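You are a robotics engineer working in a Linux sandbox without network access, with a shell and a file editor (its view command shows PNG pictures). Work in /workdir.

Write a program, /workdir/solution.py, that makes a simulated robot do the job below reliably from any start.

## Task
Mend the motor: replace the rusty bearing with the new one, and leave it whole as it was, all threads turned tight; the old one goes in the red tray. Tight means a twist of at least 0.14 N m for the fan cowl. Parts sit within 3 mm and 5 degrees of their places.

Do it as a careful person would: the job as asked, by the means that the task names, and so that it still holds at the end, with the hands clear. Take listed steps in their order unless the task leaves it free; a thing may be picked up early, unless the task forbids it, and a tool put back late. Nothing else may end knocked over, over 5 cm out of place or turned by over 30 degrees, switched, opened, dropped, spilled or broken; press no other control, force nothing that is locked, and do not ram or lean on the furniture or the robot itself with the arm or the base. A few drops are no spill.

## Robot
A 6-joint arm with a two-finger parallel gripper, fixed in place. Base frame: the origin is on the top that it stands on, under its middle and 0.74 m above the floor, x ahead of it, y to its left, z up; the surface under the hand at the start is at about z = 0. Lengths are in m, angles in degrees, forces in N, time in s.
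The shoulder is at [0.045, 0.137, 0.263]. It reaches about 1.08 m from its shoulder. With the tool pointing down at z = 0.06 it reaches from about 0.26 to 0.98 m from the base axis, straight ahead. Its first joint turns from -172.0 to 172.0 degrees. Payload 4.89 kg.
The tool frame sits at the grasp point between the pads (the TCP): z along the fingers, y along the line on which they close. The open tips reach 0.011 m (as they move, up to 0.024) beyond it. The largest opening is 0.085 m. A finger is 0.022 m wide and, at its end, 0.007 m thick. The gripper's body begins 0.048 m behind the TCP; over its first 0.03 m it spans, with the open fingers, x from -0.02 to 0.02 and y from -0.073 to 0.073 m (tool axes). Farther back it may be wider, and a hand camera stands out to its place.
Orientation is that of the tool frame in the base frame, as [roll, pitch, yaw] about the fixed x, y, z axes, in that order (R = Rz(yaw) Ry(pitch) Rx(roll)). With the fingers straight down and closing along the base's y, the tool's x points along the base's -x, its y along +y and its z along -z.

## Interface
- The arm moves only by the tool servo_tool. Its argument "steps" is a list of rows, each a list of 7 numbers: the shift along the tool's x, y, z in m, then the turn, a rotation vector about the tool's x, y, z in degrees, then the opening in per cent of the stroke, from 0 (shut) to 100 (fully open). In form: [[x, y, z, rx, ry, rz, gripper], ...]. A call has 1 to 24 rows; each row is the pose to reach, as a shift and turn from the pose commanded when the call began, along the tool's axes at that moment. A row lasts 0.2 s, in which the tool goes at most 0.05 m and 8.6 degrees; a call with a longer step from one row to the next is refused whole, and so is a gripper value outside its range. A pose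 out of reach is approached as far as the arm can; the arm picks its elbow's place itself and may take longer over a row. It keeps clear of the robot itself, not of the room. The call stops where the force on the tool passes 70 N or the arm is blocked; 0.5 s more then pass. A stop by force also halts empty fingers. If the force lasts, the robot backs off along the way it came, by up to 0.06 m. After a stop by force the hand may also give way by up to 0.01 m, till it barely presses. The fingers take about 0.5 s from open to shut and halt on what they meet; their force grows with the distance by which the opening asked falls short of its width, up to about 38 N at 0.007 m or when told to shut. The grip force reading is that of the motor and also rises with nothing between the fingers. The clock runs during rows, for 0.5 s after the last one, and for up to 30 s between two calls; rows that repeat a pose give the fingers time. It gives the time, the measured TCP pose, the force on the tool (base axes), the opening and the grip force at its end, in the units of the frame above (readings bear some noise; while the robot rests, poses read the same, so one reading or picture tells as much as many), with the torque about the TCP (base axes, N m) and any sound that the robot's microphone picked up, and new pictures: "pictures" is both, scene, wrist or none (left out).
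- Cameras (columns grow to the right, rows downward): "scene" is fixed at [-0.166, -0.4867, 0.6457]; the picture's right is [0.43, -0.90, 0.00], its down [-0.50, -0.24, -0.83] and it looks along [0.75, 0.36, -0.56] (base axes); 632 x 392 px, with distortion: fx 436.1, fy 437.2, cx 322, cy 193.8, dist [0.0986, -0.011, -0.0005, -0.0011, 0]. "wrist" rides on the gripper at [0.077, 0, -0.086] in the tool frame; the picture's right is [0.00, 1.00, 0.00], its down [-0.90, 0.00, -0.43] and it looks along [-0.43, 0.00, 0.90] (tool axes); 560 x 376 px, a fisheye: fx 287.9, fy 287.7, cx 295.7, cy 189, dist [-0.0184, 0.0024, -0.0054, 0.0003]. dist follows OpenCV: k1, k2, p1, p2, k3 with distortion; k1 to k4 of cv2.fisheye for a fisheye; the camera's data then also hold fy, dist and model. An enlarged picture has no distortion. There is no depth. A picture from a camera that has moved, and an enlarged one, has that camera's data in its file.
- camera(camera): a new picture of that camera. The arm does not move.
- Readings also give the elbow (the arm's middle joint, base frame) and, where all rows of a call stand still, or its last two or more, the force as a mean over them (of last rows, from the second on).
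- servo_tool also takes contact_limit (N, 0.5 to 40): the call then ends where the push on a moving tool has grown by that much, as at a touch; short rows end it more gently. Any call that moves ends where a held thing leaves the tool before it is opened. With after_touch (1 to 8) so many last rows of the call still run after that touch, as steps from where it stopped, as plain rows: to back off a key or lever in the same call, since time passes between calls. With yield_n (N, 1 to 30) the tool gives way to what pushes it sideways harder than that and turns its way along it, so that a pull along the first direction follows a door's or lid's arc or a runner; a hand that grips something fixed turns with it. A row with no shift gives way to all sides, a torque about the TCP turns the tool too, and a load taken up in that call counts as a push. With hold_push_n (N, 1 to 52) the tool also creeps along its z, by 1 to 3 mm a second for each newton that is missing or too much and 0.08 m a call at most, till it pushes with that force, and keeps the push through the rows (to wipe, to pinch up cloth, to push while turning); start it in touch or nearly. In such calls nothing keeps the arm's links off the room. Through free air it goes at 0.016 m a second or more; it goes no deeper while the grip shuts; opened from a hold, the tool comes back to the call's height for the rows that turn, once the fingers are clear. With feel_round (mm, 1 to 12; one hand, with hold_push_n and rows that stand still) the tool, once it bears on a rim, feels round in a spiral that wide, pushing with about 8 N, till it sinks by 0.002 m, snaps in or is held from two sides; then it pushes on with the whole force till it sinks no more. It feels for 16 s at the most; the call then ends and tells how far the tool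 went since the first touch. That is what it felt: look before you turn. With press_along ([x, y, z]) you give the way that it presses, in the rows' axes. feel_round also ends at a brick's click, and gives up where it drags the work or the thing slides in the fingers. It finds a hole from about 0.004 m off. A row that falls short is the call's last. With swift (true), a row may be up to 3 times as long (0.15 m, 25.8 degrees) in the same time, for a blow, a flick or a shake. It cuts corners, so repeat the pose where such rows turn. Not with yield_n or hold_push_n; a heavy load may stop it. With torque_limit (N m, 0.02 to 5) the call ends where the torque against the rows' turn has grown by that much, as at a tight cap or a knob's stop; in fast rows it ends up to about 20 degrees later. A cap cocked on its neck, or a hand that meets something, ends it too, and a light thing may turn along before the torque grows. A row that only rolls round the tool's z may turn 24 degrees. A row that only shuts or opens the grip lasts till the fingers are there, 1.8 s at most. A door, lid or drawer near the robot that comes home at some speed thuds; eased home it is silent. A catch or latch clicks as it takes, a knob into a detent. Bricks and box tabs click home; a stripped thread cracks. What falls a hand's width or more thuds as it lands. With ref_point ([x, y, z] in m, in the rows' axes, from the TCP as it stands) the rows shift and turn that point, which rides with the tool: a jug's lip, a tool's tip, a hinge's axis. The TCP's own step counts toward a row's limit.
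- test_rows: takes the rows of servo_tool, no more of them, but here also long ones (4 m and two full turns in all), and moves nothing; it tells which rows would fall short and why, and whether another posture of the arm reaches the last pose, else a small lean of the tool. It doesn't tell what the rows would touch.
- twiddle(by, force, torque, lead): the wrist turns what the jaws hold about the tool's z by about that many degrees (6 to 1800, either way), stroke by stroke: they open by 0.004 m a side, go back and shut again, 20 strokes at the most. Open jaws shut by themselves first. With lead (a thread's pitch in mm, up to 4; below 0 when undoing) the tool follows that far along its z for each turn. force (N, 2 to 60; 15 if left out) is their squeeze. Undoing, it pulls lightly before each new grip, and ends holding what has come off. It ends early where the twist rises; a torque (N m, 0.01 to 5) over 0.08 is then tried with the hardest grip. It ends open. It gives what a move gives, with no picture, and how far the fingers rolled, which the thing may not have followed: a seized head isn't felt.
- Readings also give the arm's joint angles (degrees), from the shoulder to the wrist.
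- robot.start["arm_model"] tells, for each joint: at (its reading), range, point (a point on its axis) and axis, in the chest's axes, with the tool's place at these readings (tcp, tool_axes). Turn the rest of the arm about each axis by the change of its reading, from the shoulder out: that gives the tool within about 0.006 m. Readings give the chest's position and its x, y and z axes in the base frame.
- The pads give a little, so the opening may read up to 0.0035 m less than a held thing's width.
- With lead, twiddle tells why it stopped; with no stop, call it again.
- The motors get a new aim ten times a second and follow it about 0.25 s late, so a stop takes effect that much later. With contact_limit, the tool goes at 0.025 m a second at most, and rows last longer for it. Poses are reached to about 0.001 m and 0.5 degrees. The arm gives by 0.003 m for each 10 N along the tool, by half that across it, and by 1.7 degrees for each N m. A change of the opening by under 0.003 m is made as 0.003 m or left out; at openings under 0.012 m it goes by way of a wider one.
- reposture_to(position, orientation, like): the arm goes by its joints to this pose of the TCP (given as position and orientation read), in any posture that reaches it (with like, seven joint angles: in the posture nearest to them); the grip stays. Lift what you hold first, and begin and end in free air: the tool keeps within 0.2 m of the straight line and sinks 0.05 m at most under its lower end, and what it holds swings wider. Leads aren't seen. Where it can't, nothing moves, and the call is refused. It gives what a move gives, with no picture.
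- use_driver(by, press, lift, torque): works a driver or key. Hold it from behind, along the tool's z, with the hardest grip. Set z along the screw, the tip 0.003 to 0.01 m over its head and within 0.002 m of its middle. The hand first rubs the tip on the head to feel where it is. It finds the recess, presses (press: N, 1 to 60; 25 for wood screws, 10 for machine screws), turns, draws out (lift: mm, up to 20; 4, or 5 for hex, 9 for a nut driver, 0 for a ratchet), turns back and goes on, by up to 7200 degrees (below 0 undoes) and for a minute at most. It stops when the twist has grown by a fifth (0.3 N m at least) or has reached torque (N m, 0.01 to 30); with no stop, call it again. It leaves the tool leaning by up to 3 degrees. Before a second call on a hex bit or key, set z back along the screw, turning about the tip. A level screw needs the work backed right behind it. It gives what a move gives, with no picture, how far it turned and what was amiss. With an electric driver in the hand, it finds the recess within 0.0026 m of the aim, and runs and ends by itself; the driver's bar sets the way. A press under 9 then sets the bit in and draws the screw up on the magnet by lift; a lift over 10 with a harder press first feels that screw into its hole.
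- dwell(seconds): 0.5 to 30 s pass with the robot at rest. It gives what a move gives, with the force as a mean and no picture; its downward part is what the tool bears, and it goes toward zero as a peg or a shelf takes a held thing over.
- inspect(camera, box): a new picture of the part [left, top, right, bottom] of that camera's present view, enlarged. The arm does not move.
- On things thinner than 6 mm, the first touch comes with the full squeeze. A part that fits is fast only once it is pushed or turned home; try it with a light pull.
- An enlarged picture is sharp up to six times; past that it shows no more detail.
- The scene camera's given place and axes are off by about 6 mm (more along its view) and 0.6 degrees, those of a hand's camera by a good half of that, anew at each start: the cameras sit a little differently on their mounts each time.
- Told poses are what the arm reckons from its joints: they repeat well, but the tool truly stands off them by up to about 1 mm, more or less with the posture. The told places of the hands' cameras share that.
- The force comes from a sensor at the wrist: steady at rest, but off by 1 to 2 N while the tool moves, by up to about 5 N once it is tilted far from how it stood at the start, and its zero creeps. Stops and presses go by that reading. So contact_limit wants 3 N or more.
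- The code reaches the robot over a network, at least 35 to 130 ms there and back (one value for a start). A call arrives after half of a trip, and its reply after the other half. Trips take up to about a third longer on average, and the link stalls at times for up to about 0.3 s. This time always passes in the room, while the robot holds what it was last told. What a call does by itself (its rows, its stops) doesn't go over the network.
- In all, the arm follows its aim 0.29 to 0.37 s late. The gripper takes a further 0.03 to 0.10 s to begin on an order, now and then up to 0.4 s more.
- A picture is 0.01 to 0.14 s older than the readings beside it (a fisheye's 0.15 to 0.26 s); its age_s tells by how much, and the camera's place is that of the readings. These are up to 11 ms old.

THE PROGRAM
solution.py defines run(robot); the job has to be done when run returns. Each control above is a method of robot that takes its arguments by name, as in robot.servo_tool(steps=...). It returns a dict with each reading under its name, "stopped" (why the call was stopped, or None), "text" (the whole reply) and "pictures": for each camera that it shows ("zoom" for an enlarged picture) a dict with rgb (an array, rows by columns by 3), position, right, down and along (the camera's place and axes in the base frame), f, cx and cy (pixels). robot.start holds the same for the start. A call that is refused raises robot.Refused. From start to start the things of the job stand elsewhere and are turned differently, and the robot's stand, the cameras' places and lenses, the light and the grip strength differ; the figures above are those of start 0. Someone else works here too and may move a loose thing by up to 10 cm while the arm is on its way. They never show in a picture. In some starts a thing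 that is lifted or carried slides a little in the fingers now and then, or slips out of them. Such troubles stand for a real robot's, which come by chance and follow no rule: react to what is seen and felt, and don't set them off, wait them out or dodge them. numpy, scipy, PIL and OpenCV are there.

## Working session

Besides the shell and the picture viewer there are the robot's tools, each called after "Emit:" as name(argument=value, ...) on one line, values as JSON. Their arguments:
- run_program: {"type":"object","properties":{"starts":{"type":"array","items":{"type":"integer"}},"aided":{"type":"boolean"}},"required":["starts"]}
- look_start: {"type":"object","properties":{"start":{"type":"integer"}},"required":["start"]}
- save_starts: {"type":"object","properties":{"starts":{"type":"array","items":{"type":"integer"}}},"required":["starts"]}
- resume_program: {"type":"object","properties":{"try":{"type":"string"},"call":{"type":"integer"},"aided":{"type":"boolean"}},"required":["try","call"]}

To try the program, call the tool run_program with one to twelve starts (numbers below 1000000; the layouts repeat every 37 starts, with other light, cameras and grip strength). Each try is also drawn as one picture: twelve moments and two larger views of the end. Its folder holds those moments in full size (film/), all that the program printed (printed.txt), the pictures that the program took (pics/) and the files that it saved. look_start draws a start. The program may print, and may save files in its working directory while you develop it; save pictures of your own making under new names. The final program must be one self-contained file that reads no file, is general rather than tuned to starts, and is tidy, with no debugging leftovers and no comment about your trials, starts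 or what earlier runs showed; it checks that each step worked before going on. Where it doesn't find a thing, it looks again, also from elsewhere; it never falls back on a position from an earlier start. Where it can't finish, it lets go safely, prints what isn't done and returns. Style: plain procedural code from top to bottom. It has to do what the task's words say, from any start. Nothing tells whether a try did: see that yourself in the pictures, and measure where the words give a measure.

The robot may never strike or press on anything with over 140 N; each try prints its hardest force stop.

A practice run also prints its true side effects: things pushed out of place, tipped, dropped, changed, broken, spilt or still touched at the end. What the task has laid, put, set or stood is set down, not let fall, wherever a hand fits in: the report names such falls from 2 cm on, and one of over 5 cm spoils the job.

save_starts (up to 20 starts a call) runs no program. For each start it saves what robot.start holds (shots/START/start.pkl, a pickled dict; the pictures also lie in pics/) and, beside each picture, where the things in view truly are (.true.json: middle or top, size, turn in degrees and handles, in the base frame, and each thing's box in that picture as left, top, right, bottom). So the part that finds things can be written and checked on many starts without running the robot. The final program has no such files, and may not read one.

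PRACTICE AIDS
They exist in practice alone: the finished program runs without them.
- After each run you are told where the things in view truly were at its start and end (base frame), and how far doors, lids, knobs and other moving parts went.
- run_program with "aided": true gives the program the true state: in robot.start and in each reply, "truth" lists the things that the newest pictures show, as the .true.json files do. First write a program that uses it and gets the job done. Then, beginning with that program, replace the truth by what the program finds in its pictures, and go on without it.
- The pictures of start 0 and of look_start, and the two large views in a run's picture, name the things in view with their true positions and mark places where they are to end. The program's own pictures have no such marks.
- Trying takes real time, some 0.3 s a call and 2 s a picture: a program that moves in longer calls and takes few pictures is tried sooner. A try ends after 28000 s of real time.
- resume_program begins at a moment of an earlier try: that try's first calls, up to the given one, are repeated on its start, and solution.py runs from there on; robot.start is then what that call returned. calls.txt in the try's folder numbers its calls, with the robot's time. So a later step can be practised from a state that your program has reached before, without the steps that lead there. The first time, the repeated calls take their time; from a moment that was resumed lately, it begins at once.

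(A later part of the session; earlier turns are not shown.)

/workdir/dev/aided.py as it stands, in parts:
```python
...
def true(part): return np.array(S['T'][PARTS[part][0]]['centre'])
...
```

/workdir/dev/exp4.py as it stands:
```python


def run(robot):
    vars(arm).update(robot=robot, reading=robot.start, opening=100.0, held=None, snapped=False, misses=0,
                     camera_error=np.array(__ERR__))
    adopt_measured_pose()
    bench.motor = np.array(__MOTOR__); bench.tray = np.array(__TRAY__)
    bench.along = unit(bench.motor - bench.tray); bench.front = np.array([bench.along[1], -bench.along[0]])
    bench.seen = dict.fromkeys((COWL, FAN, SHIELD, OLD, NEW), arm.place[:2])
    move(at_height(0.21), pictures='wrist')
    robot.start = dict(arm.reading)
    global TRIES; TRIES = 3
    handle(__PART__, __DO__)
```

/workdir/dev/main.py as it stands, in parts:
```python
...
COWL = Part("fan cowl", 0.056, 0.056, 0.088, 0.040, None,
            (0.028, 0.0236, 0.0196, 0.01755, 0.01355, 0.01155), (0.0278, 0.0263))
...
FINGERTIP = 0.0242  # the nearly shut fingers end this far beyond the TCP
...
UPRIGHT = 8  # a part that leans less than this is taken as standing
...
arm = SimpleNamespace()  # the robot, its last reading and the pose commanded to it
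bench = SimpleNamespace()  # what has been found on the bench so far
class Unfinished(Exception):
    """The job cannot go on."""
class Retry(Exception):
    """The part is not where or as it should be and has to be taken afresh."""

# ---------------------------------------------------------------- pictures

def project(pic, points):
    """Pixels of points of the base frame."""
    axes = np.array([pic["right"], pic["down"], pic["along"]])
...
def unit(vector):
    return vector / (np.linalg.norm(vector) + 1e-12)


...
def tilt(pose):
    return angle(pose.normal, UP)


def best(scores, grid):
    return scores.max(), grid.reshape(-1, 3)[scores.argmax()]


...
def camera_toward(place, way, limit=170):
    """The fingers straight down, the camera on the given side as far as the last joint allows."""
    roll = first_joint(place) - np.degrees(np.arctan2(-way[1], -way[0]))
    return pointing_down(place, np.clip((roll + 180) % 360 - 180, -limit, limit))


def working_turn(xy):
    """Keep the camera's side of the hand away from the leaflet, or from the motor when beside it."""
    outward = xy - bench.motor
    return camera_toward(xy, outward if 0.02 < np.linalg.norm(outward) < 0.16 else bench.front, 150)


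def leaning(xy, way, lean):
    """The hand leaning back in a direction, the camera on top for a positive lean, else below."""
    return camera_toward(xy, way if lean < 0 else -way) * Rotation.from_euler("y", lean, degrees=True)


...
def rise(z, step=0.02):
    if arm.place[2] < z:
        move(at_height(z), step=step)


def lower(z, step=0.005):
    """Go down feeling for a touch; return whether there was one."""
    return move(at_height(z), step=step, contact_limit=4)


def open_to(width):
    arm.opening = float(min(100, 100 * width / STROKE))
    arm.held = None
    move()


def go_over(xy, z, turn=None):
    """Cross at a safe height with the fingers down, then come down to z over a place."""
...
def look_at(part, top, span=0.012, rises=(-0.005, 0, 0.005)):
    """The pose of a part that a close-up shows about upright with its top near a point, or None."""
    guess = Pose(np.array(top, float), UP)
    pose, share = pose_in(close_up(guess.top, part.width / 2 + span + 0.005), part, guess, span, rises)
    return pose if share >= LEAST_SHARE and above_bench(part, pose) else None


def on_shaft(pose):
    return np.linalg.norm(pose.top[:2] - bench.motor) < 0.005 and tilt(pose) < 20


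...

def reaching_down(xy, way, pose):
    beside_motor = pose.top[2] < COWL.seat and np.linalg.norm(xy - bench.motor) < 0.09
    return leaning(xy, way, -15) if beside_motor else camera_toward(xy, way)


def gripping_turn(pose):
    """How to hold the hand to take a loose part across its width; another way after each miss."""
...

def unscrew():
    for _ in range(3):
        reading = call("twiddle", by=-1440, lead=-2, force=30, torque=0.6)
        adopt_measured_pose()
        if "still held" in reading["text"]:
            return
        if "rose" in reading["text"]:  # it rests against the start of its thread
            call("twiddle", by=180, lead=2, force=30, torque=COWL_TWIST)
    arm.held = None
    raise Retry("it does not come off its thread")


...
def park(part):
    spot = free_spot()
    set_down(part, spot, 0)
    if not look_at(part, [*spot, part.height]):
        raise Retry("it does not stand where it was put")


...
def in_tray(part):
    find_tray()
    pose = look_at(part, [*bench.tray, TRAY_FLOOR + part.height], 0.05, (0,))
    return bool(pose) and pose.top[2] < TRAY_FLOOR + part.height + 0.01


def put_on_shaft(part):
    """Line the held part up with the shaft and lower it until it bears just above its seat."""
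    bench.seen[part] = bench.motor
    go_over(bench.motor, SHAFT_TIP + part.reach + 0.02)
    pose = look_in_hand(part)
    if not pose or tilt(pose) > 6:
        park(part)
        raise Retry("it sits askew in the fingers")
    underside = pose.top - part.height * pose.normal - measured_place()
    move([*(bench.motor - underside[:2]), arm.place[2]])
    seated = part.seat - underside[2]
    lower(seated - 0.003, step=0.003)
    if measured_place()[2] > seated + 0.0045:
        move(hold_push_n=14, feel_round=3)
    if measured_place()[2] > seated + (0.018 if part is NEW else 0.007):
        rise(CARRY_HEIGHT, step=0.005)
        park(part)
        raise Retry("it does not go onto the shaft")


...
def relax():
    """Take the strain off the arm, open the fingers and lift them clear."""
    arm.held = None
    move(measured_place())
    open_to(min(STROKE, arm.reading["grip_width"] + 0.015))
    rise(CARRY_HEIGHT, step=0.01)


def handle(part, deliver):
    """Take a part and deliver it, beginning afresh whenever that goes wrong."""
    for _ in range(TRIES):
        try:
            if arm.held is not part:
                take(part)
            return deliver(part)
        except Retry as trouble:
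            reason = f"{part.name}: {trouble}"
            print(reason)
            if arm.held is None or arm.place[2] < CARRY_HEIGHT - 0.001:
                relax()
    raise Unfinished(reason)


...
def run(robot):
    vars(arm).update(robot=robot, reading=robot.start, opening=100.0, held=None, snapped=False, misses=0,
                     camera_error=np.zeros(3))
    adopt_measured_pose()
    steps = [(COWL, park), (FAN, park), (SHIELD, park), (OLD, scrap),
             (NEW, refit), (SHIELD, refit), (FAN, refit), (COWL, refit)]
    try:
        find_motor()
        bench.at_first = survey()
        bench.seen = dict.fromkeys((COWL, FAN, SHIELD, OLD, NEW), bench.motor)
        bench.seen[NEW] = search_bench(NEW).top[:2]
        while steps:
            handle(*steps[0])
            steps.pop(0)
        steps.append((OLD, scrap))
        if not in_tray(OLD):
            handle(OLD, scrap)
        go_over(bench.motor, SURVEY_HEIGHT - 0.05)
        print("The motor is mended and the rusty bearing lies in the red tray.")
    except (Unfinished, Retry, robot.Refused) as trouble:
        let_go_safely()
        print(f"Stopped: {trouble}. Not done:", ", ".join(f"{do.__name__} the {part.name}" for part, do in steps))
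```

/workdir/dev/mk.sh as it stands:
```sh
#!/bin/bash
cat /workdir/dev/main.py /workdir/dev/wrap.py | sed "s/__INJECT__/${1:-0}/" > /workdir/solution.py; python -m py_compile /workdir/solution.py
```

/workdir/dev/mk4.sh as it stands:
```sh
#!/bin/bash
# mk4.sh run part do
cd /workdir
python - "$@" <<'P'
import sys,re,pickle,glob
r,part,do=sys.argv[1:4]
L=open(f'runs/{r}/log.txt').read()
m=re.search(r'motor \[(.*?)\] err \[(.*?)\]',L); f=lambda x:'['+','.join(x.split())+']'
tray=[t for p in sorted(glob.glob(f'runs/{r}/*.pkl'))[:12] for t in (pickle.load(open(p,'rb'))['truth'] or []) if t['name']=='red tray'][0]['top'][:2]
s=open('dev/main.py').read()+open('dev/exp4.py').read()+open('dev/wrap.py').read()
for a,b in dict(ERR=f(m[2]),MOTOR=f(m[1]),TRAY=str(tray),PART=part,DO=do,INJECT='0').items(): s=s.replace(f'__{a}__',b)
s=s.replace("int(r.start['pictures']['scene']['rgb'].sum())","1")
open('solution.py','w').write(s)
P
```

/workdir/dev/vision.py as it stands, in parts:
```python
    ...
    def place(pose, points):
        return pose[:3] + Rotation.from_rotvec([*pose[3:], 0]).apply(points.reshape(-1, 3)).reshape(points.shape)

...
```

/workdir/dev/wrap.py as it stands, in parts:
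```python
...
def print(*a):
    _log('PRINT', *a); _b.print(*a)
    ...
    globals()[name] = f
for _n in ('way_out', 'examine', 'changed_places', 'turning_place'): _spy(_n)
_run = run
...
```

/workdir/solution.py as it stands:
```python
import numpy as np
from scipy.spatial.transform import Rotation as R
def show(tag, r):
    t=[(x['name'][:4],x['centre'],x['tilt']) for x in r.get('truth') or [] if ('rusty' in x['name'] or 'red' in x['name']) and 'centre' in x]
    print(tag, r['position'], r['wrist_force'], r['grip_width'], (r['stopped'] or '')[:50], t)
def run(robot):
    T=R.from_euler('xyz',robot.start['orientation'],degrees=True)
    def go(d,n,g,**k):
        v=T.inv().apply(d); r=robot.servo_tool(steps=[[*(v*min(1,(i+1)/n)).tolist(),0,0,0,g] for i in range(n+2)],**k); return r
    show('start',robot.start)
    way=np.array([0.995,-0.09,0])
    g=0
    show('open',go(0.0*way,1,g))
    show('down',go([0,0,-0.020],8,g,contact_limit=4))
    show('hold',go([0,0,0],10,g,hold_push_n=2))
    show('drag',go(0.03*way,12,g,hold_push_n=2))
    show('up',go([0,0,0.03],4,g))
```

Emit:
resume_program(try="021_start6", call=144, aided=true)

```text
start 6: the program ran to its end; ended at 355 s after 5 calls; force stops 0; side effects: none; picture: runs/029_start6/film.png
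truly, at the start (base frame, m): new bearing middle [0.407, -0.625, 0.009], turned -58.0 degrees; motor fan middle [0.343, -0.435, 0.129], turned -45.0 degrees; fan cowl middle [0.343, -0.435, 0.116], turned -45.0 degrees; red tray top [0.156, -0.283, 0.004], turned -45.0 degrees; red tray middle [0.156, -0.283, 0.015], turned -45.0 degrees; white spares tray middle [0.407, -0.625, 0.007], turned -58.0 degrees; leaflet middle [0.537, -0.251, 0.133], turned -46.0 degrees
truly, at the end (base frame, m): new bearing middle [0.407, -0.625, 0.009], turned -58.0 degrees; rear end shield middle [0.156, -0.567, 0.012], turned -45.0 degrees; motor fan middle [0.268, -0.659, 0.007], turned -45.0 degrees; fan cowl middle [0.112, -0.472, 0.028], turned -47.0 degrees; rusty bearing middle [0.105, -0.275, 0.009], turned 175.0 degrees; red tray top [0.155, -0.283, 0.004], turned -45.0 degrees; red tray middle [0.155, -0.283, 0.015], turned -45.0 degrees; leaflet middle [0.537, -0.251, 0.133], turned -46.0 degrees; white spares tray middle [0.407, -0.625, 0.007], turned -58.0 degrees
start [0.1022, -0.279, 0.0605] [0.1, -0.4, 0.4] 0.0  [('rust', [0.102, -0.279, 0.009], 0), ('red ', [0.155, -0.284, 0.015], 0)]
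open [0.1022, -0.279, 0.0605] [0.2, 0.1, 0.1] 0.0  [('rust', [0.102, -0.279, 0.009], 0), ('red ', [0.155, -0.284, 0.015], 0)]
down [0.1024, -0.279, 0.0404] [0.4, -0.3, 0.1] 0.0  [('rust', [0.102, -0.279, 0.009], 0), ('red ', [0.155, -0.284, 0.015], 0)]
hold [0.1025, -0.279, 0.0372] [1.0, 0.0, 0.8] 0.0  [('rust', [0.103, -0.277, 0.009], 0), ('red ', [0.155, -0.284, 0.015], 0)]
drag [0.1325, -0.2819, 0.0352] [-0.2, -0.4, 0.3] 0.0  [('rust', [0.105, -0.275, 0.009], 0), ('red ', [0.155, -0.283, 0.015], 0)]
up [0.1327, -0.2817, 0.0653] [-0.3, -0.3, -0.7] 0.0  [('rust', [0.105, -0.275, 0.009], 0), ('red ', [0.155, -0.283, 0.015], 0)]
```

```bash
cd /workdir; sed -i "s/    show('hold',go(\[0,0,0\],10,g,hold_push_n=2))/    show('hold',go([0,0,0],2,g,hold_push_n=4))/; s/    show('drag',go(0.03\*way,12,g,hold_push_n=2))/    for k in range(3): show('drag',go(0.01*way,5,g,hold_push_n=5))/" solution.py; tail -6 solution.py
```

```text
    g=0
    show('open',go(0.0*way,1,g))
    show('down',go([0,0,-0.020],8,g,contact_limit=4))
    show('hold',go([0,0,0],2,g,hold_push_n=4))
    for k in range(3): show('drag',go(0.01*way,5,g,hold_push_n=5))
    show('up',go([0,0,0.03],4,g))
```

Emit:
resume_program(try="021_start6", call=144, aided=true)

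```text
start 6: the program ran to its end; ended at 356 s after 7 calls; force stops 0; side effects: none; picture: runs/030_start6/film.png
truly, at the start (base frame, m): new bearing middle [0.407, -0.625, 0.009], turned -58.0 degrees; motor fan middle [0.343, -0.435, 0.129], turned -45.0 degrees; fan cowl middle [0.343, -0.435, 0.116], turned -45.0 degrees; red tray top [0.156, -0.283, 0.004], turned -45.0 degrees; red tray middle [0.156, -0.283, 0.015], turned -45.0 degrees; white spares tray middle [0.407, -0.625, 0.007], turned -58.0 degrees; leaflet middle [0.537, -0.251, 0.133], turned -46.0 degrees
truly, at the end (base frame, m): new bearing middle [0.407, -0.625, 0.009], turned -58.0 degrees; rear end shield middle [0.156, -0.567, 0.012], turned -45.0 degrees; motor fan middle [0.268, -0.659, 0.007], turned -45.0 degrees; fan cowl middle [0.112, -0.472, 0.028], turned -47.0 degrees; rusty bearing middle [0.104, -0.271, 0.009], turned 175.0 degrees; red tray top [0.156, -0.282, 0.004], turned -45.0 degrees; red tray middle [0.156, -0.282, 0.015], turned -45.0 degrees; leaflet middle [0.537, -0.251, 0.133], turned -46.0 degrees; white spares tray middle [0.407, -0.625, 0.007], turned -58.0 degrees
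start [0.1022, -0.279, 0.0605] [0.1, -0.4, 0.4] 0.0  [('rust', [0.102, -0.279, 0.009], 0), ('red ', [0.155, -0.284, 0.015], 0)]
open [0.1022, -0.279, 0.0605] [0.2, 0.1, 0.1] 0.0  [('rust', [0.102, -0.279, 0.009], 0), ('red ', [0.155, -0.284, 0.015], 0)]
down [0.1024, -0.279, 0.0404] [0.4, -0.3, 0.1] 0.0  [('rust', [0.102, -0.279, 0.009], 0), ('red ', [0.155, -0.284, 0.015], 0)]
hold [0.1024, -0.2792, 0.0367] [-0.6, -0.8, 0.4] 0.0  [('rust', [0.103, -0.278, 0.008], 0), ('red ', [0.155, -0.284, 0.015], 0)]
drag [0.1125, -0.2802, 0.0369] [0.4, 0.2, 0.2] 0.0  [('rust', [0.103, -0.275, 0.009], 0), ('red ', [0.155, -0.282, 0.015], 0)]
drag [0.1229, -0.2807, 0.0364] [-0.4, -0.1, -0.7] 0.0  [('rust', [0.104, -0.272, 0.008], 0), ('red ', [0.156, -0.282, 0.015], 0)]
drag [0.1323, -0.2818, 0.0281] [0.6, -0.3, -0.2] 0.0  [('rust', [0.104, -0.271, 0.009], 0), ('red ', [0.156, -0.282, 0.015], 0)]
up [0.1324, -0.2816, 0.0586] [0.0, -0.5, -0.2] 0.0  [('rust', [0.104, -0.271, 0.009], 0), ('red ', [0.156, -0.282, 0.015], 0)]
```

```bash
cd /workdir; cat > solution.py <<'E'
import numpy as np
from scipy.spatial.transform import Rotation as R
def show(tag, r):
    t=[(x['name'][:4],x['centre'],x['tilt']) for x in r.get('truth') or [] if ('rusty' in x['name'] or 'red' in x['name']) and 'centre' in x]
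    print(tag, r['position'], r['wrist_force'], r['grip_width'], (r['stopped'] or '')[:50], t)
def run(robot):
    T=R.from_euler('xyz',robot.start['orientation'],degrees=True)
    def go(d,n,g,**k):
        v=T.inv().apply(d); r=robot.servo_tool(steps=[[*(v*min(1,(i+1)/n)).tolist(),0,0,0,g] for i in range(n+2)],**k); return r
    show('start',robot.start)
    way=np.array([0.995,-0.09,0])
    g=0
    show('open',go(0.0*way,1,g))
    show('down',go([0,0,-0.020],8,g,contact_limit=4))
    show('hold',go([0,0,0],2,g,hold_push_n=4))
    show('hold',go([0,0,0],6,g,hold_push_n=12))
    for k in range(3): show('drag',go(0.008*way,5,g,hold_push_n=12))
    show('up',go([0,0,0.03],4,g))
E
```

```text
(no output)
```

Emit:
resume_program(try="021_start6", call=144, aided=true)

```text
start 6: the program ran to its end; ended at 354 s after 8 calls; force stops 4, the hardest at 130 N; side effects: none; picture: runs/031_start6/film.png
truly, at the start (base frame, m): new bearing middle [0.407, -0.625, 0.009], turned -58.0 degrees; motor fan middle [0.343, -0.435, 0.129], turned -45.0 degrees; fan cowl middle [0.343, -0.435, 0.116], turned -45.0 degrees; red tray top [0.156, -0.283, 0.004], turned -45.0 degrees; red tray middle [0.156, -0.283, 0.015], turned -45.0 degrees; white spares tray middle [0.407, -0.625, 0.007], turned -58.0 degrees; leaflet middle [0.537, -0.251, 0.133], turned -46.0 degrees
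truly, at the end (base frame, m): new bearing middle [0.407, -0.625, 0.009], turned -58.0 degrees; rear end shield middle [0.156, -0.567, 0.012], turned -45.0 degrees; motor fan middle [0.268, -0.659, 0.007], turned -45.0 degrees; fan cowl middle [0.112, -0.472, 0.028], turned -47.0 degrees; rusty bearing middle [0.106, -0.26, 0.009], turned 174.0 degrees; red tray top [0.154, -0.275, 0.004], turned -45.0 degrees; red tray middle [0.154, -0.275, 0.015], turned -45.0 degrees; leaflet middle [0.537, -0.251, 0.133], turned -46.0 degrees
start [0.1022, -0.279, 0.0605] [0.1, -0.4, 0.4] 0.0  [('rust', [0.102, -0.279, 0.009], 0), ('red ', [0.155, -0.284, 0.015], 0)]
open [0.1022, -0.279, 0.0605] [0.2, 0.1, 0.1] 0.0  [('rust', [0.102, -0.279, 0.009], 0), ('red ', [0.155, -0.284, 0.015], 0)]
down [0.1024, -0.279, 0.0404] [0.4, -0.3, 0.1] 0.0  [('rust', [0.102, -0.279, 0.009], 0), ('red ', [0.155, -0.284, 0.015], 0)]
hold [0.1024, -0.2792, 0.0367] [-0.6, -0.8, 0.4] 0.0  [('rust', [0.103, -0.278, 0.008], 0), ('red ', [0.155, -0.284, 0.015], 0)]
hold [0.1025, -0.2796, 0.0375] [-0.1, -1.3, 2.1] 0.0 stopped in row 2: the force on the tool passed its [('rust', [0.103, -0.274, 0.009], 0), ('red ', [0.155, -0.282, 0.015], 0)]
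drag [0.1047, -0.2791, 0.0377] [0.8, 2.1, -0.1] 0.0 stopped in row 4: the force on the tool passed its [('rust', [0.104, -0.267, 0.009], 0), ('red ', [0.155, -0.279, 0.015], 0)]
drag [0.1045, -0.28, 0.0369] [0.1, -1.1, -0.4] 0.0 stopped in row 1: the force on the tool passed its [('rust', [0.104, -0.267, 0.009], 0), ('red ', [0.155, -0.278, 0.015], 0)]
drag [0.1084, -0.2805, 0.0371] [0.1, 0.3, -1.2] 0.0 stopped in row 5: the force on the tool passed its [('rust', [0.106, -0.26, 0.008], 0), ('red ', [0.154, -0.274, 0.015], 0)]
up [0.1076, -0.2811, 0.0672] [0.1, -0.6, -0.4] 0.0  [('rust', [0.106, -0.26, 0.009], 0), ('red ', [0.154, -0.275, 0.015], 0)]
```

```bash
cd /workdir; python - <<'E'
s=open('dev/main.py').read()
a=s.index('def reaching_down'); b=s.index('def unscrew(')
s=s[:a]+'''def gripping_turn(pose, spin=0):
    """How to hold the hand to take a loose part across its width."""
    xy = pose.top[:2]
    way = working_turn(xy).apply([1, 0, 0])
    if lies_flat(pose):
        way = Rotation.from_euler("z", spin, degrees=True).apply(way)
    else:
        camera = xy + 0.08 * unit(pose.normal[:2]) - bench.motor
        crowded = np.linalg.norm(camera) < 0.08 or camera @ bench.front < -0.02
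        way = -pose.normal if crowded and way @ pose.normal < 0 else pose.normal
    beside_motor = pose.top[2] < COWL.seat and np.linalg.norm(xy - bench.motor) < 0.09
    return leaning(xy, way, -15) if beside_motor else camera_toward(xy, way)


def reach_round(part, pose, turn, shift=0):
    """Lower the open fingers round a part, a little aside if asked; return whether they get there."""
    middle = pose.top - part.height / 2 * pose.normal
    z = max(FINGERTIP, middle[2] + part.reach - part.height / 2 - 0.008 * np.hypot(*pose.normal[:2]))
    try:
        go_over(middle[:2] + turn.apply([shift, 0, -0.012])[:2], z + 0.045, turn)
        if not lower(z, step=0.004) or arm.place[2] < z + 0.003:
            return True
    except Retry:
        pass
    rise(z + 0.045)
    return False


def feel_for_room(part, pose):
    """Try one way after another to get the narrowly opened fingers round a hemmed-in part."""
    open_to(part.width + 0.006)
    spins = (0, 22, -22, 45, -45, 68, -68, 90) if lies_flat(pose) else (0,)
    return any(reach_round(part, pose, gripping_turn(pose, spin), shift)
               for spin in spins for shift in (0.008, -0.008))


def grasp(part, pose, turn):
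    """Get the fingers round a part, see that it is still there and shut them."""
    open_to(part.width + 0.025)
    if not reach_round(part, pose, turn):
        if on_shaft(pose) or not feel_for_room(part, pose):
            raise HemmedIn("the fingers do not go down round it")
    elif tilt(pose) < UPRIGHT:
        there = look_at(part, pose.top, 0.008, (0,))
        if not there or np.linalg.norm(there.top - pose.top) > 0.004:
            raise Retry("it is not between the fingers")
    open_to(0)
    if abs(arm.reading["grip_width"] - part.width) > 0.004:
        raise Retry("the fingers did not get hold of it")
    arm.held = part


'''+s[b:]
def rep(a,b):
    global s
    assert s.count(a)==1,(s.count(a),a); s=s.replace(a,b)
rep('''def best(scores, grid):''','''def lies_flat(pose):
    return not 25 < tilt(pose) < 155


def best(scores, grid):''')
rep('''

# ---------------------------------------------------------------- pictures
''','''

class HemmedIn(Retry):
    """There is no room for the fingers round the part."""


# ---------------------------------------------------------------- pictures
''')
rep('''                relax()
    raise Unfinished(reason)''','''                relax()
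            if isinstance(trouble, HemmedIn) and deliver is scrap and in_tray(part):
                return
    raise Unfinished(reason)''')
rep('''            return deliver(part)
''','''            deliver(part)
            return
''')
rep(''' snapped=False, misses=0,
                     camera_error''',''' snapped=False,
                     camera_error''')
rep('''    if not pose or tilt(pose) > 6:
        park(part)''','''    if not pose or tilt(pose) > 6 or np.linalg.norm(pose.top[:2] - bench.motor) > 0.005:
        park(part)''')
rep("look_at(part, [*spot, part.height]):","look_at(part, [*spot, part.height], 0.016):")
open('dev/main.py','w').write(s)
E
sed -i "s/'way_out', //" dev/wrap.py; dev/mk4.sh 019_start5 OLD scrap; grep -h -A1 "look_in_hand" runs/01[5-7]*/log.txt | grep face | head -0; python - <<'E'
import re,glob,numpy as np
o=[]
for f in glob.glob('/workdir/runs/01[5-9]*/log.txt'):
    L=open(f).read(); m=re.search(r'motor \[(.*?)\]',L)
    if not m: continue
    M=np.array([float(x) for x in m[1].split()])
    for k in re.finditer(r'look_in_hand\S* inspect\n(?:      true.*\n)*      face (.*?) \[(.*?)\] share (\S+) tilt (\S+) OK',L):
        o.append((np.linalg.norm(np.array([float(x) for x in k[2].split()])[:2]-M),k[1],k[4]))
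o.sort(); print(len(o),o[-8:])
E
```

```text
93 [(np.float64(0.001333544357717456), 'fan cowl', '0.3'), (np.float64(0.0013608860120156853), 'end shield', '0.4'), (np.float64(0.0014855099925614743), 'end shield', '0.8'), (np.float64(0.001605084976753554), 'end shield', '0.5'), (np.float64(0.0017407673464308905), 'fan cowl', '0.9'), (np.float64(0.0017904953301530612), 'end shield', '0.4'), (np.float64(0.0018673509531151344), 'end shield', '0.5'), (np.float64(0.0018965783449675535), 'end shield', '0.3')]
```

Emit:
resume_program(try="019_start5", call=546, aided=true)

```text
start 5: the program ran to its end; ended at 1875 s after 73 calls; force stops 0; side effects: none; picture: runs/032_start5/film.png
truly, at the start (base frame, m): new bearing middle [0.725, -0.275, 0.009], turned 36.0 degrees; motor fan middle [0.5, -0.215, 0.129], turned 0.0 degrees; fan cowl middle [0.5, -0.215, 0.116], turned 0.0 degrees; red tray top [0.26, -0.24, 0.004], turned 0.0 degrees
truly, at the end (base frame, m): new bearing middle [0.725, -0.275, 0.009], turned 36.0 degrees; rear end shield middle [0.617, -0.411, 0.012], turned 0.0 degrees; motor fan middle [0.449, -0.439, 0.007], turned -162.0 degrees; fan cowl middle [0.356, -0.387, 0.028], turned -15.0 degrees; rusty bearing middle [0.263, -0.232, 0.009], turned -110.0 degrees; red tray top [0.259, -0.243, 0.004], turned 0.0 degrees; red tray middle [0.259, -0.243, 0.015], turned 0.0 degrees; leaflet middle [0.463, 0.034, 0.133], turned -4.0 degrees
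```

```bash
cd /workdir; cat runs/032_start5/log.txt | cut -c1-200 | grep -v "viewpoints\|look_around" | sed -n 8,90p; dev/mk4.sh 019_start7 OLD scrap
```

```text
      true leaflet [0.463, 0.034, 0.133] tilt 0
2 take>open_to t=1699.2 p=[0.2891, -0.2826, 0.21] o=[-179.8, 0.2, -103.3] F=[0.2, 0.7, -0.2] Mz=0.01 w=0.0848 j6=-149.4 
5 look_at>look_at>close_up inspect
      face rusty bearing [ 0.2194 -0.2586  0.0103] share 0.85 tilt 2.3 OK
9 look_at>look_at>close_up inspect
      face rusty bearing [ 0.2191 -0.2601  0.0129] share 0.89 tilt 0.8 OK
10 take>grasp>open_to t=1719.0 p=[0.2196, -0.2581, 0.071] o=[-179.9, -0.2, -54.2] F=[0.0, 0.8, 0.0] Mz=-0.01 w=0.0547 j6=149.5 
11 grasp>reach_round>go_over t=1720.3 p=[0.2184, -0.2601, 0.0717] o=[-179.9, -0.2, -54.7] F=[-0.1, 1.1, 0.0] Mz=0.01 w=0.0547 j6=149.8 
12 grasp>reach_round>lower t=1722.5 p=[0.2187, -0.2598, 0.0499] o=[-180.0, -0.2, -54.7] F=[0.9, 0.9, 1.4] Mz=0.0 w=0.0547 j6=149.9 stopped in row 8: the force on the tool changed by as much as was ask
13 grasp>reach_round>rise t=1724.0 p=[0.219, -0.2595, 0.0714] o=[-179.9, -0.2, -54.7] F=[0.1, 0.4, -0.9] Mz=-0.01 w=0.0547 j6=149.9 
14 grasp>feel_for_room>open_to t=1725.6 p=[0.219, -0.2595, 0.0714] o=[-179.9, -0.2, -54.7] F=[-0.2, 0.7, -0.5] Mz=-0.02 w=0.036 j6=149.9 
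15 feel_for_room>reach_round>go_over t=1726.9 p=[0.2237, -0.266, 0.0713] o=[-179.9, -0.2, -54.7] F=[-0.1, 1.0, -0.2] Mz=-0.01 w=0.036 j6=150.7 
16 feel_for_room>reach_round>lower t=1728.9 p=[0.2236, -0.2658, 0.0529] o=[-180.0, -0.2, -54.7] F=[0.6, 0.4, 1.0] Mz=0.01 w=0.036 j6=150.8 stopped in row 7: the force on the tool changed by as much as
17 feel_for_room>reach_round>rise t=1730.2 p=[0.2236, -0.266, 0.0707] o=[-179.9, -0.2, -54.7] F=[0.0, 0.6, -0.5] Mz=-0.02 w=0.036 j6=150.7 
18 feel_for_room>reach_round>go_over t=1731.6 p=[0.2146, -0.2533, 0.071] o=[-179.9, -0.2, -54.7] F=[-0.1, 0.3, 0.0] Mz=-0.02 w=0.036 j6=149.1 
19 feel_for_room>reach_round>lower t=1733.6 p=[0.2145, -0.2543, 0.0528] o=[-180.0, -0.2, -54.7] F=[0.4, 1.0, 0.9] Mz=0.0 w=0.0355 j6=149.1 stopped in row 7: the force on the tool changed by as much as
20 feel_for_room>reach_round>rise t=1734.9 p=[0.2147, -0.2532, 0.0713] o=[-179.9, -0.2, -54.7] F=[0.3, 0.7, -0.7] Mz=-0.01 w=0.036 j6=149.1 
21 reach_round>go_over>rise t=1737.5 p=[0.2146, -0.2534, 0.2097] o=[-179.9, -0.2, -54.7] F=[0.2, 1.2, -0.2] Mz=-0.02 w=0.036 j6=149.0 
22 feel_for_room>reach_round>go_over t=1739.2 p=[0.226, -0.264, 0.2095] o=[-179.9, -0.1, -32.5] F=[-0.2, 0.9, 0.0] Mz=-0.01 w=0.036 j6=129.1 
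23 feel_for_room>reach_round>go_over t=1746.0 p=[0.2258, -0.2644, 0.0717] o=[-179.9, -0.1, -32.5] F=[0.0, 0.5, 0.2] Mz=-0.01 w=0.036 j6=129.1 
24 feel_for_room>reach_round>lower t=1748.0 p=[0.2261, -0.2643, 0.0528] o=[-180.0, -0.1, -32.5] F=[0.8, 0.1, 0.7] Mz=0.01 w=0.036 j6=129.1 stopped in row 7: the force on the tool changed by as much as
25 feel_for_room>reach_round>rise t=1749.3 p=[0.2257, -0.2643, 0.0714] o=[-179.9, -0.1, -32.5] F=[0.4, 0.4, -0.7] Mz=-0.02 w=0.036 j6=129.1 
26 feel_for_room>reach_round>go_over t=1750.6 p=[0.2125, -0.2557, 0.0712] o=[-179.9, -0.1, -32.5] F=[-0.2, 0.5, -0.5] Mz=-0.01 w=0.036 j6=126.5 
27 feel_for_room>reach_round>lower t=1752.7 p=[0.2124, -0.2565, 0.0529] o=[-180.0, -0.1, -32.5] F=[0.3, 0.9, 0.1] Mz=-0.01 w=0.036 j6=126.5 stopped in row 7: the force on the tool changed by as much a
28 feel_for_room>reach_round>rise t=1754.0 p=[0.2128, -0.2552, 0.0711] o=[-179.9, -0.1, -32.5] F=[-0.3, 0.4, -1.0] Mz=-0.02 w=0.036 j6=126.5 
29 reach_round>go_over>rise t=1756.5 p=[0.2123, -0.2555, 0.2096] o=[-179.9, -0.1, -32.5] F=[0.5, 0.7, -0.5] Mz=-0.03 w=0.036 j6=126.4 
30 feel_for_room>reach_round>go_over t=1758.9 p=[0.2208, -0.2674, 0.2094] o=[-180.0, 0.0, -74.6] F=[0.1, 0.8, -0.6] Mz=-0.01 w=0.036 j6=170.2 
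31 feel_for_room>reach_round>go_over t=1765.6 p=[0.2214, -0.2677, 0.0718] o=[-180.0, 0.0, -74.6] F=[-0.1, 0.9, -0.5] Mz=-0.03 w=0.036 j6=170.2 
32 feel_for_room>reach_round>lower t=1767.6 p=[0.2211, -0.2675, 0.0527] o=[179.9, 0.1, -74.6] F=[0.7, 0.6, 1.1] Mz=-0.02 w=0.036 j6=170.3 stopped in row 7: the force on the tool changed by as much as 
33 feel_for_room>reach_round>rise t=1769.0 p=[0.2212, -0.2671, 0.0715] o=[-180.0, 0.0, -74.6] F=[0.3, 0.1, -1.1] Mz=-0.01 w=0.036 j6=170.2 
34 feel_for_room>reach_round>go_over t=1770.3 p=[0.2168, -0.2521, 0.071] o=[-180.0, 0.0, -74.6] F=[0.2, 0.5, -0.4] Mz=-0.01 w=0.036 j6=169.6 
35 feel_for_room>reach_round>lower t=1772.3 p=[0.2171, -0.2532, 0.0528] o=[179.9, 0.0, -74.6] F=[0.5, 0.5, 0.1] Mz=0.01 w=0.036 j6=169.7 stopped in row 7: the force on the tool changed by as much as w
36 feel_for_room>reach_round>rise t=1773.7 p=[0.217, -0.2517, 0.0715] o=[-180.0, 0.0, -74.6] F=[0.0, 0.8, -1.1] Mz=0.0 w=0.036 j6=169.7 
37 reach_round>go_over>rise t=1776.2 p=[0.2168, -0.2518, 0.2101] o=[-180.0, 0.0, -74.6] F=[0.2, 0.4, -0.5] Mz=-0.02 w=0.036 j6=169.7 
38 feel_for_room>reach_round>go_over t=1779.2 p=[0.2271, -0.2614, 0.2095] o=[-180.0, 0.2, -9.6] F=[0.0, 0.4, -0.2] Mz=-0.02 w=0.036 j6=106.7 
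39 feel_for_room>reach_round>go_over t=1785.9 p=[0.227, -0.2613, 0.0712] o=[-180.0, 0.2, -9.6] F=[0.3, 0.9, -0.4] Mz=0.0 w=0.036 j6=106.8 
40 feel_for_room>reach_round>lower t=1788.2 p=[0.2271, -0.2611, 0.0469] o=[179.9, 0.2, -9.6] F=[0.3, 1.2, 0.1] Mz=-0.02 w=0.036 j6=106.8 stopped in row 9: the force on the tool changed by as much as w
41 feel_for_room>reach_round>rise t=1789.8 p=[0.2271, -0.2609, 0.0712] o=[-180.0, 0.2, -9.6] F=[0.0, 0.6, -1.0] Mz=-0.01 w=0.036 j6=106.7 
42 feel_for_room>reach_round>go_over t=1791.1 p=[0.2116, -0.2582, 0.0713] o=[180.0, 0.0, -9.6] F=[0.3, 0.5, -0.3] Mz=-0.02 w=0.036 j6=103.4 
43 feel_for_room>reach_round>lower t=1793.1 p=[0.2113, -0.2592, 0.0526] o=[179.9, 0.1, -9.6] F=[0.4, 1.1, 0.5] Mz=0.0 w=0.036 j6=103.4 stopped in row 7: the force on the tool changed by as much as was
44 feel_for_room>reach_round>rise t=1794.5 p=[0.2114, -0.2587, 0.0713] o=[180.0, 0.0, -9.6] F=[0.4, 0.5, -0.2] Mz=-0.02 w=0.036 j6=103.4 
45 reach_round>go_over>rise t=1797.0 p=[0.2115, -0.2587, 0.2098] o=[180.0, 0.0, -9.6] F=[0.6, 0.4, -0.7] Mz=-0.01 w=0.036 j6=103.4 
46 feel_for_room>reach_round>go_over t=1802.2 p=[0.2156, -0.2643, 0.21] o=[179.8, 0.1, 165.3] F=[0.1, 0.4, -0.8] Mz=-0.01 w=0.036 j6=-70.9 
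47 feel_for_room>reach_round>go_over t=1805.7 p=[0.2174, -0.2679, 0.2098] o=[-180.0, 0.2, -99.8] F=[-0.3, 0.8, -0.5] Mz=-0.01 w=0.036 j6=-165.4 
48 feel_for_room>reach_round>go_over t=1812.4 p=[0.218, -0.2681, 0.0715] o=[-180.0, 0.2, -99.8] F=[0.1, 0.7, 0.1] Mz=0.01 w=0.036 j6=-165.2 
49 feel_for_room>reach_round>lower t=1814.4 p=[0.218, -0.2683, 0.0528] o=[179.9, 0.2, -99.8] F=[0.4, 0.2, 1.0] Mz=0.01 w=0.036 j6=-165.2 stopped in row 7: the force on the tool changed by as much as w
50 feel_for_room>reach_round>rise t=1815.8 p=[0.2179, -0.2679, 0.0714] o=[-180.0, 0.2, -99.8] F=[0.0, 0.3, -0.9] Mz=0.0 w=0.036 j6=-165.3 
51 feel_for_room>reach_round>go_over t=1817.1 p=[0.2206, -0.2522, 0.0713] o=[-180.0, 0.2, -99.8] F=[0.1, -0.1, -0.1] Mz=0.0 w=0.036 j6=-164.4 
52 feel_for_room>reach_round>lower t=1819.1 p=[0.2205, -0.2525, 0.0528] o=[179.9, 0.2, -99.8] F=[-0.1, 0.2, 1.1] Mz=-0.01 w=0.036 j6=-164.3 stopped in row 7: the force on the tool changed by as much a
      true red tray [0.259, -0.242, 0.015] tilt 0
53 feel_for_room>reach_round>rise t=1820.5 p=[0.2203, -0.2523, 0.0714] o=[-180.0, 0.2, -99.8] F=[-0.3, 0.7, -0.5] Mz=-0.01 w=0.036 j6=-164.4 
54 reach_round>go_over>rise t=1823.0 p=[0.2204, -0.2518, 0.2102] o=[-180.0, 0.2, -99.8] F=[-0.2, 0.2, -0.8] Mz=-0.02 w=0.036 j6=-164.4 
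55 feel_for_room>reach_round>go_over t=1828.2 p=[0.2253, -0.2565, 0.2099] o=[179.9, 0.1, 85.3] F=[0.2, 0.3, -0.4] Mz=-0.01 w=0.036 j6=11.4 
56 feel_for_room>reach_round>go_over t=1831.1 p=[0.2268, -0.2578, 0.2101] o=[-180.0, 0.1, 13.5] F=[0.1, 0.5, -0.7] Mz=-0.01 w=0.036 j6=83.6 
57 feel_for_room>reach_round>go_over t=1837.8 p=[0.2271, -0.2584, 0.0713] o=[-180.0, 0.1, 13.5] F=[-0.2, 1.1, 0.2] Mz=-0.01 w=0.036 j6=83.6 
58 feel_for_room>reach_round>lower t=1841.3 p=[0.227, -0.2583, 0.0271] o=[-180.0, 0.1, 13.5] F=[0.2, 0.2, 0.2] Mz=0.0 w=0.036 j6=83.6 stopped in row 14: the force on the tool changed by as much as was
      true rusty bearing [0.218, -0.262, 0.009] tilt 0
59 take>grasp>open_to t=1843.0 p=[0.2271, -0.2583, 0.0279] o=[179.9, 0.1, 13.6] F=[0.0, -0.4, 0.3] Mz=0.0 w=0.0301 j6=83.6 
60 take>rise t=1846.2 p=[0.2274, -0.258, 0.2098] o=[-180.0, 0.1, 13.6] F=[-0.1, 0.2, -1.2] Mz=-0.01 w=0.0301 j6=83.6 
      true rusty bearing [0.218, -0.26, 0.191] tilt 0
      true rusty bearing [0.282, -0.271, 0.191] tilt 0
      true rusty bearing [0.293, -0.267, 0.191] tilt 0
63 scrap>find_tray>wrist_picture camera
64 scrap>reachable test_rows every row is in reach
65 scrap>set_down>go_over t=1856.1 p=[0.2608, -0.2412, 0.2097] o=[179.7, -0.2, -105.1] F=[0.0, 0.0, -0.7] Mz=-0.01 w=0.0301 j6=-150.2 
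      true rusty bearing [0.263, -0.232, 0.191] tilt 0
66 scrap>set_down>go_over t=1863.3 p=[0.2605, -0.2408, 0.0563] o=[179.7, -0.2, -105.1] F=[-0.2, -0.2, -0.6] Mz=0.0 w=0.0301 j6=-150.2 
      true rusty bearing [0.263, -0.232, 0.037] tilt 0
67 scrap>set_down>lower t=1867.3 p=[0.2607, -0.2411, 0.0276] o=[179.8, -0.2, -105.1] F=[0.2, 0.6, 0.5] Mz=-0.01 w=0.0301 j6=-150.2 stopped in row 17: the force on the tool changed by as much as was as
      true rusty bearing [0.263, -0.232, 0.009] tilt 0
68 scrap>set_down>open_to t=1868.9 p=[0.2607, -0.2411, 0.0276] o=[179.8, -0.2, -105.6] F=[0.0, 0.5, -0.3] Mz=-0.02 w=0.0448 j6=-149.7 
69 scrap>set_down>rise t=1870.6 p=[0.2608, -0.2408, 0.0727] o=[179.8, -0.2, -105.6] F=[0.0, 0.5, -0.6] Mz=-0.01 w=0.0448 j6=-149.7 
72 in_tray>find_tray>wrist_picture camera
73 look_at>look_at>close_up inspect
      face rusty bearing [ 0.2641 -0.2317  0.0125] share 0.85 tilt 0.8 OK
motor [ 0.5003 -0.2149] err [-0.0019  0.0008 -0.0009]
```

Emit:
resume_program(try="019_start7", call=146, aided=true)

```text
start 7: the program ran to its end; ended at 415 s after 35 calls; force stops 0; side effects: none; picture: runs/033_start7/film.png
truly, at the start (base frame, m): new bearing middle [0.268, -0.371, 0.008], turned 73.0 degrees; motor fan middle [0.165, -0.6, 0.129], turned 90.0 degrees; fan cowl middle [0.165, -0.6, 0.116], turned 90.0 degrees; red tray top [0.19, -0.84, 0.004], turned 90.0 degrees; leaflet middle [-0.068, -0.476, 0.133], turned 73.0 degrees
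truly, at the end (base frame, m): new bearing middle [0.268, -0.371, 0.008], turned 73.0 degrees; rear end shield middle [0.361, -0.492, 0.011], turned 90.0 degrees; motor fan middle [0.392, -0.645, 0.007], turned 90.0 degrees; fan cowl middle [0.345, -0.741, 0.028], turned -88.0 degrees; rusty bearing middle [0.181, -0.841, 0.008], turned -152.0 degrees; red tray top [0.19, -0.84, 0.004], turned 90.0 degrees; red tray middle [0.19, -0.84, 0.015], turned 90.0 degrees; leaflet middle [-0.068, -0.476, 0.133], turned 73.0 degrees
```

```bash
cd /workdir; cat runs/033_start7/log.txt | cut -c1-200 | grep -v "viewpoints\|look_around" | sed -n 8,90p
```

```text
      true leaflet [-0.068, -0.476, 0.133] tilt 0
      true white spares tray [0.268, -0.371, 0.007] tilt 0
2 take>open_to t=338.5 p=[0.1725, -0.7288, 0.2101] o=[-179.6, 0.2, 8.4] F=[0.0, -0.4, -0.3] Mz=-0.01 w=0.0853 j6=79.9 
5 look_at>look_at>close_up inspect
      face rusty bearing [ 0.1607 -0.682   0.0092] share 0.99 tilt 0.3 OK
9 look_at>look_at>close_up inspect
      face rusty bearing [ 0.1603 -0.6817  0.0088] share 0.99 tilt 0.4 OK
10 take>grasp>open_to t=359.7 p=[0.1611, -0.6822, 0.0696] o=[-179.8, 0.1, -122.5] F=[-0.3, -0.2, 0.0] Mz=0.01 w=0.0552 j6=-150.4 
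11 reach_round>go_over>rise t=362.4 p=[0.161, -0.6819, 0.2098] o=[-179.8, 0.1, -122.5] F=[-0.1, 0.2, -0.6] Mz=-0.02 w=0.0552 j6=-150.4 
12 grasp>reach_round>go_over t=363.6 p=[0.1587, -0.6841, 0.2098] o=[-179.8, 0.1, -122.5] F=[0.2, -0.7, 0.0] Mz=-0.01 w=0.0552 j6=-150.6 
13 grasp>reach_round>go_over t=365.1 p=[0.1588, -0.6848, 0.2104] o=[-179.7, 14.8, -122.8] F=[0.4, 1.2, -0.7] Mz=-0.02 w=0.0552 j6=-153.4 
14 grasp>reach_round>go_over t=371.9 p=[0.1577, -0.685, 0.0693] o=[-179.7, 14.8, -122.8] F=[0.1, 0.2, 0.1] Mz=0.0 w=0.0552 j6=-153.5 
15 grasp>reach_round>lower t=375.0 p=[0.158, -0.6854, 0.0295] o=[-179.8, 14.8, -122.8] F=[-0.1, -0.6, 1.4] Mz=0.02 w=0.0552 j6=-153.5 stopped in row 13: the force on the tool changed by as much as was
16 grasp>reach_round>rise t=376.5 p=[0.1583, -0.6851, 0.0691] o=[-179.7, 14.8, -122.8] F=[1.0, 0.0, -0.6] Mz=0.01 w=0.0552 j6=-153.5 
17 grasp>feel_for_room>open_to t=378.0 p=[0.1583, -0.6851, 0.069] o=[-179.7, 14.8, -122.8] F=[0.8, -0.2, -0.7] Mz=0.01 w=0.036 j6=-153.5 
18 feel_for_room>reach_round>go_over t=379.3 p=[0.1539, -0.6915, 0.0692] o=[-179.7, 14.8, -122.8] F=[0.4, 0.3, -0.4] Mz=0.0 w=0.036 j6=-153.8 
19 feel_for_room>reach_round>lower t=382.7 p=[0.1535, -0.6918, 0.0249] o=[-179.7, 14.8, -122.8] F=[0.4, -0.1, 0.7] Mz=0.01 w=0.036 j6=-153.8 
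20 take>grasp>open_to t=384.2 p=[0.1532, -0.6921, 0.0254] o=[-179.8, 14.7, -122.8] F=[-1.3, 1.2, 4.6] Mz=0.0 w=0.0296 j6=-153.8 
21 take>rise t=387.3 p=[0.1534, -0.691, 0.21] o=[-179.7, 14.8, -122.8] F=[-0.1, 0.7, -0.4] Mz=-0.04 w=0.0296 j6=-153.8 
      true rusty bearing [0.161, -0.681, 0.189] tilt 0
      true rusty bearing [0.158, -0.685, 0.187] tilt 15
      true rusty bearing [0.175, -0.795, 0.187] tilt 15
      true rusty bearing [0.179, -0.821, 0.187] tilt 15
      true rusty bearing [0.181, -0.821, 0.187] tilt 15
26 scrap>find_tray>wrist_picture camera
27 scrap>reachable test_rows every row is in reach
28 scrap>set_down>go_over t=399.1 p=[0.1888, -0.8395, 0.2093] o=[-180.0, -0.3, 5.6] F=[0.3, -0.2, -0.4] Mz=0.0 w=0.0296 j6=83.9 
      true rusty bearing [0.183, -0.84, 0.186] tilt 15
29 scrap>set_down>go_over t=406.3 p=[0.1889, -0.84, 0.0568] o=[-180.0, -0.3, 5.6] F=[-0.2, -0.2, -0.3] Mz=0.02 w=0.0296 j6=84.0 
      true rusty bearing [0.183, -0.841, 0.033] tilt 15
30 scrap>set_down>lower t=409.6 p=[0.1892, -0.84, 0.0351] o=[-180.0, -0.3, 5.6] F=[0.0, -0.1, 0.4] Mz=0.01 w=0.0296 j6=84.0 stopped in row 14: the force on the tool changed by as much as was asked; th
      true rusty bearing [0.183, -0.841, 0.012] tilt 14
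31 scrap>set_down>open_to t=411.1 p=[0.1892, -0.84, 0.0351] o=[-180.0, -0.3, 5.6] F=[-0.1, -0.3, 0.7] Mz=0.01 w=0.0448 j6=84.0 
      true rusty bearing [0.181, -0.841, 0.008] tilt 0
32 scrap>set_down>rise t=412.6 p=[0.1891, -0.8398, 0.0737] o=[-180.0, -0.3, 5.6] F=[-0.1, -0.4, -0.5] Mz=-0.01 w=0.0448 j6=84.0 
34 in_tray>find_tray>wrist_picture camera
35 look_at>look_at>close_up inspect
      face rusty bearing [ 0.1812 -0.8407  0.0123] share 0.85 tilt 0.8 OK
motor [ 0.1649 -0.5997] err [ 0.0008  0.0004 -0.0003]
```

```bash
cd /workdir; dev/mk.sh 0.1
```

```text
(no output)
```

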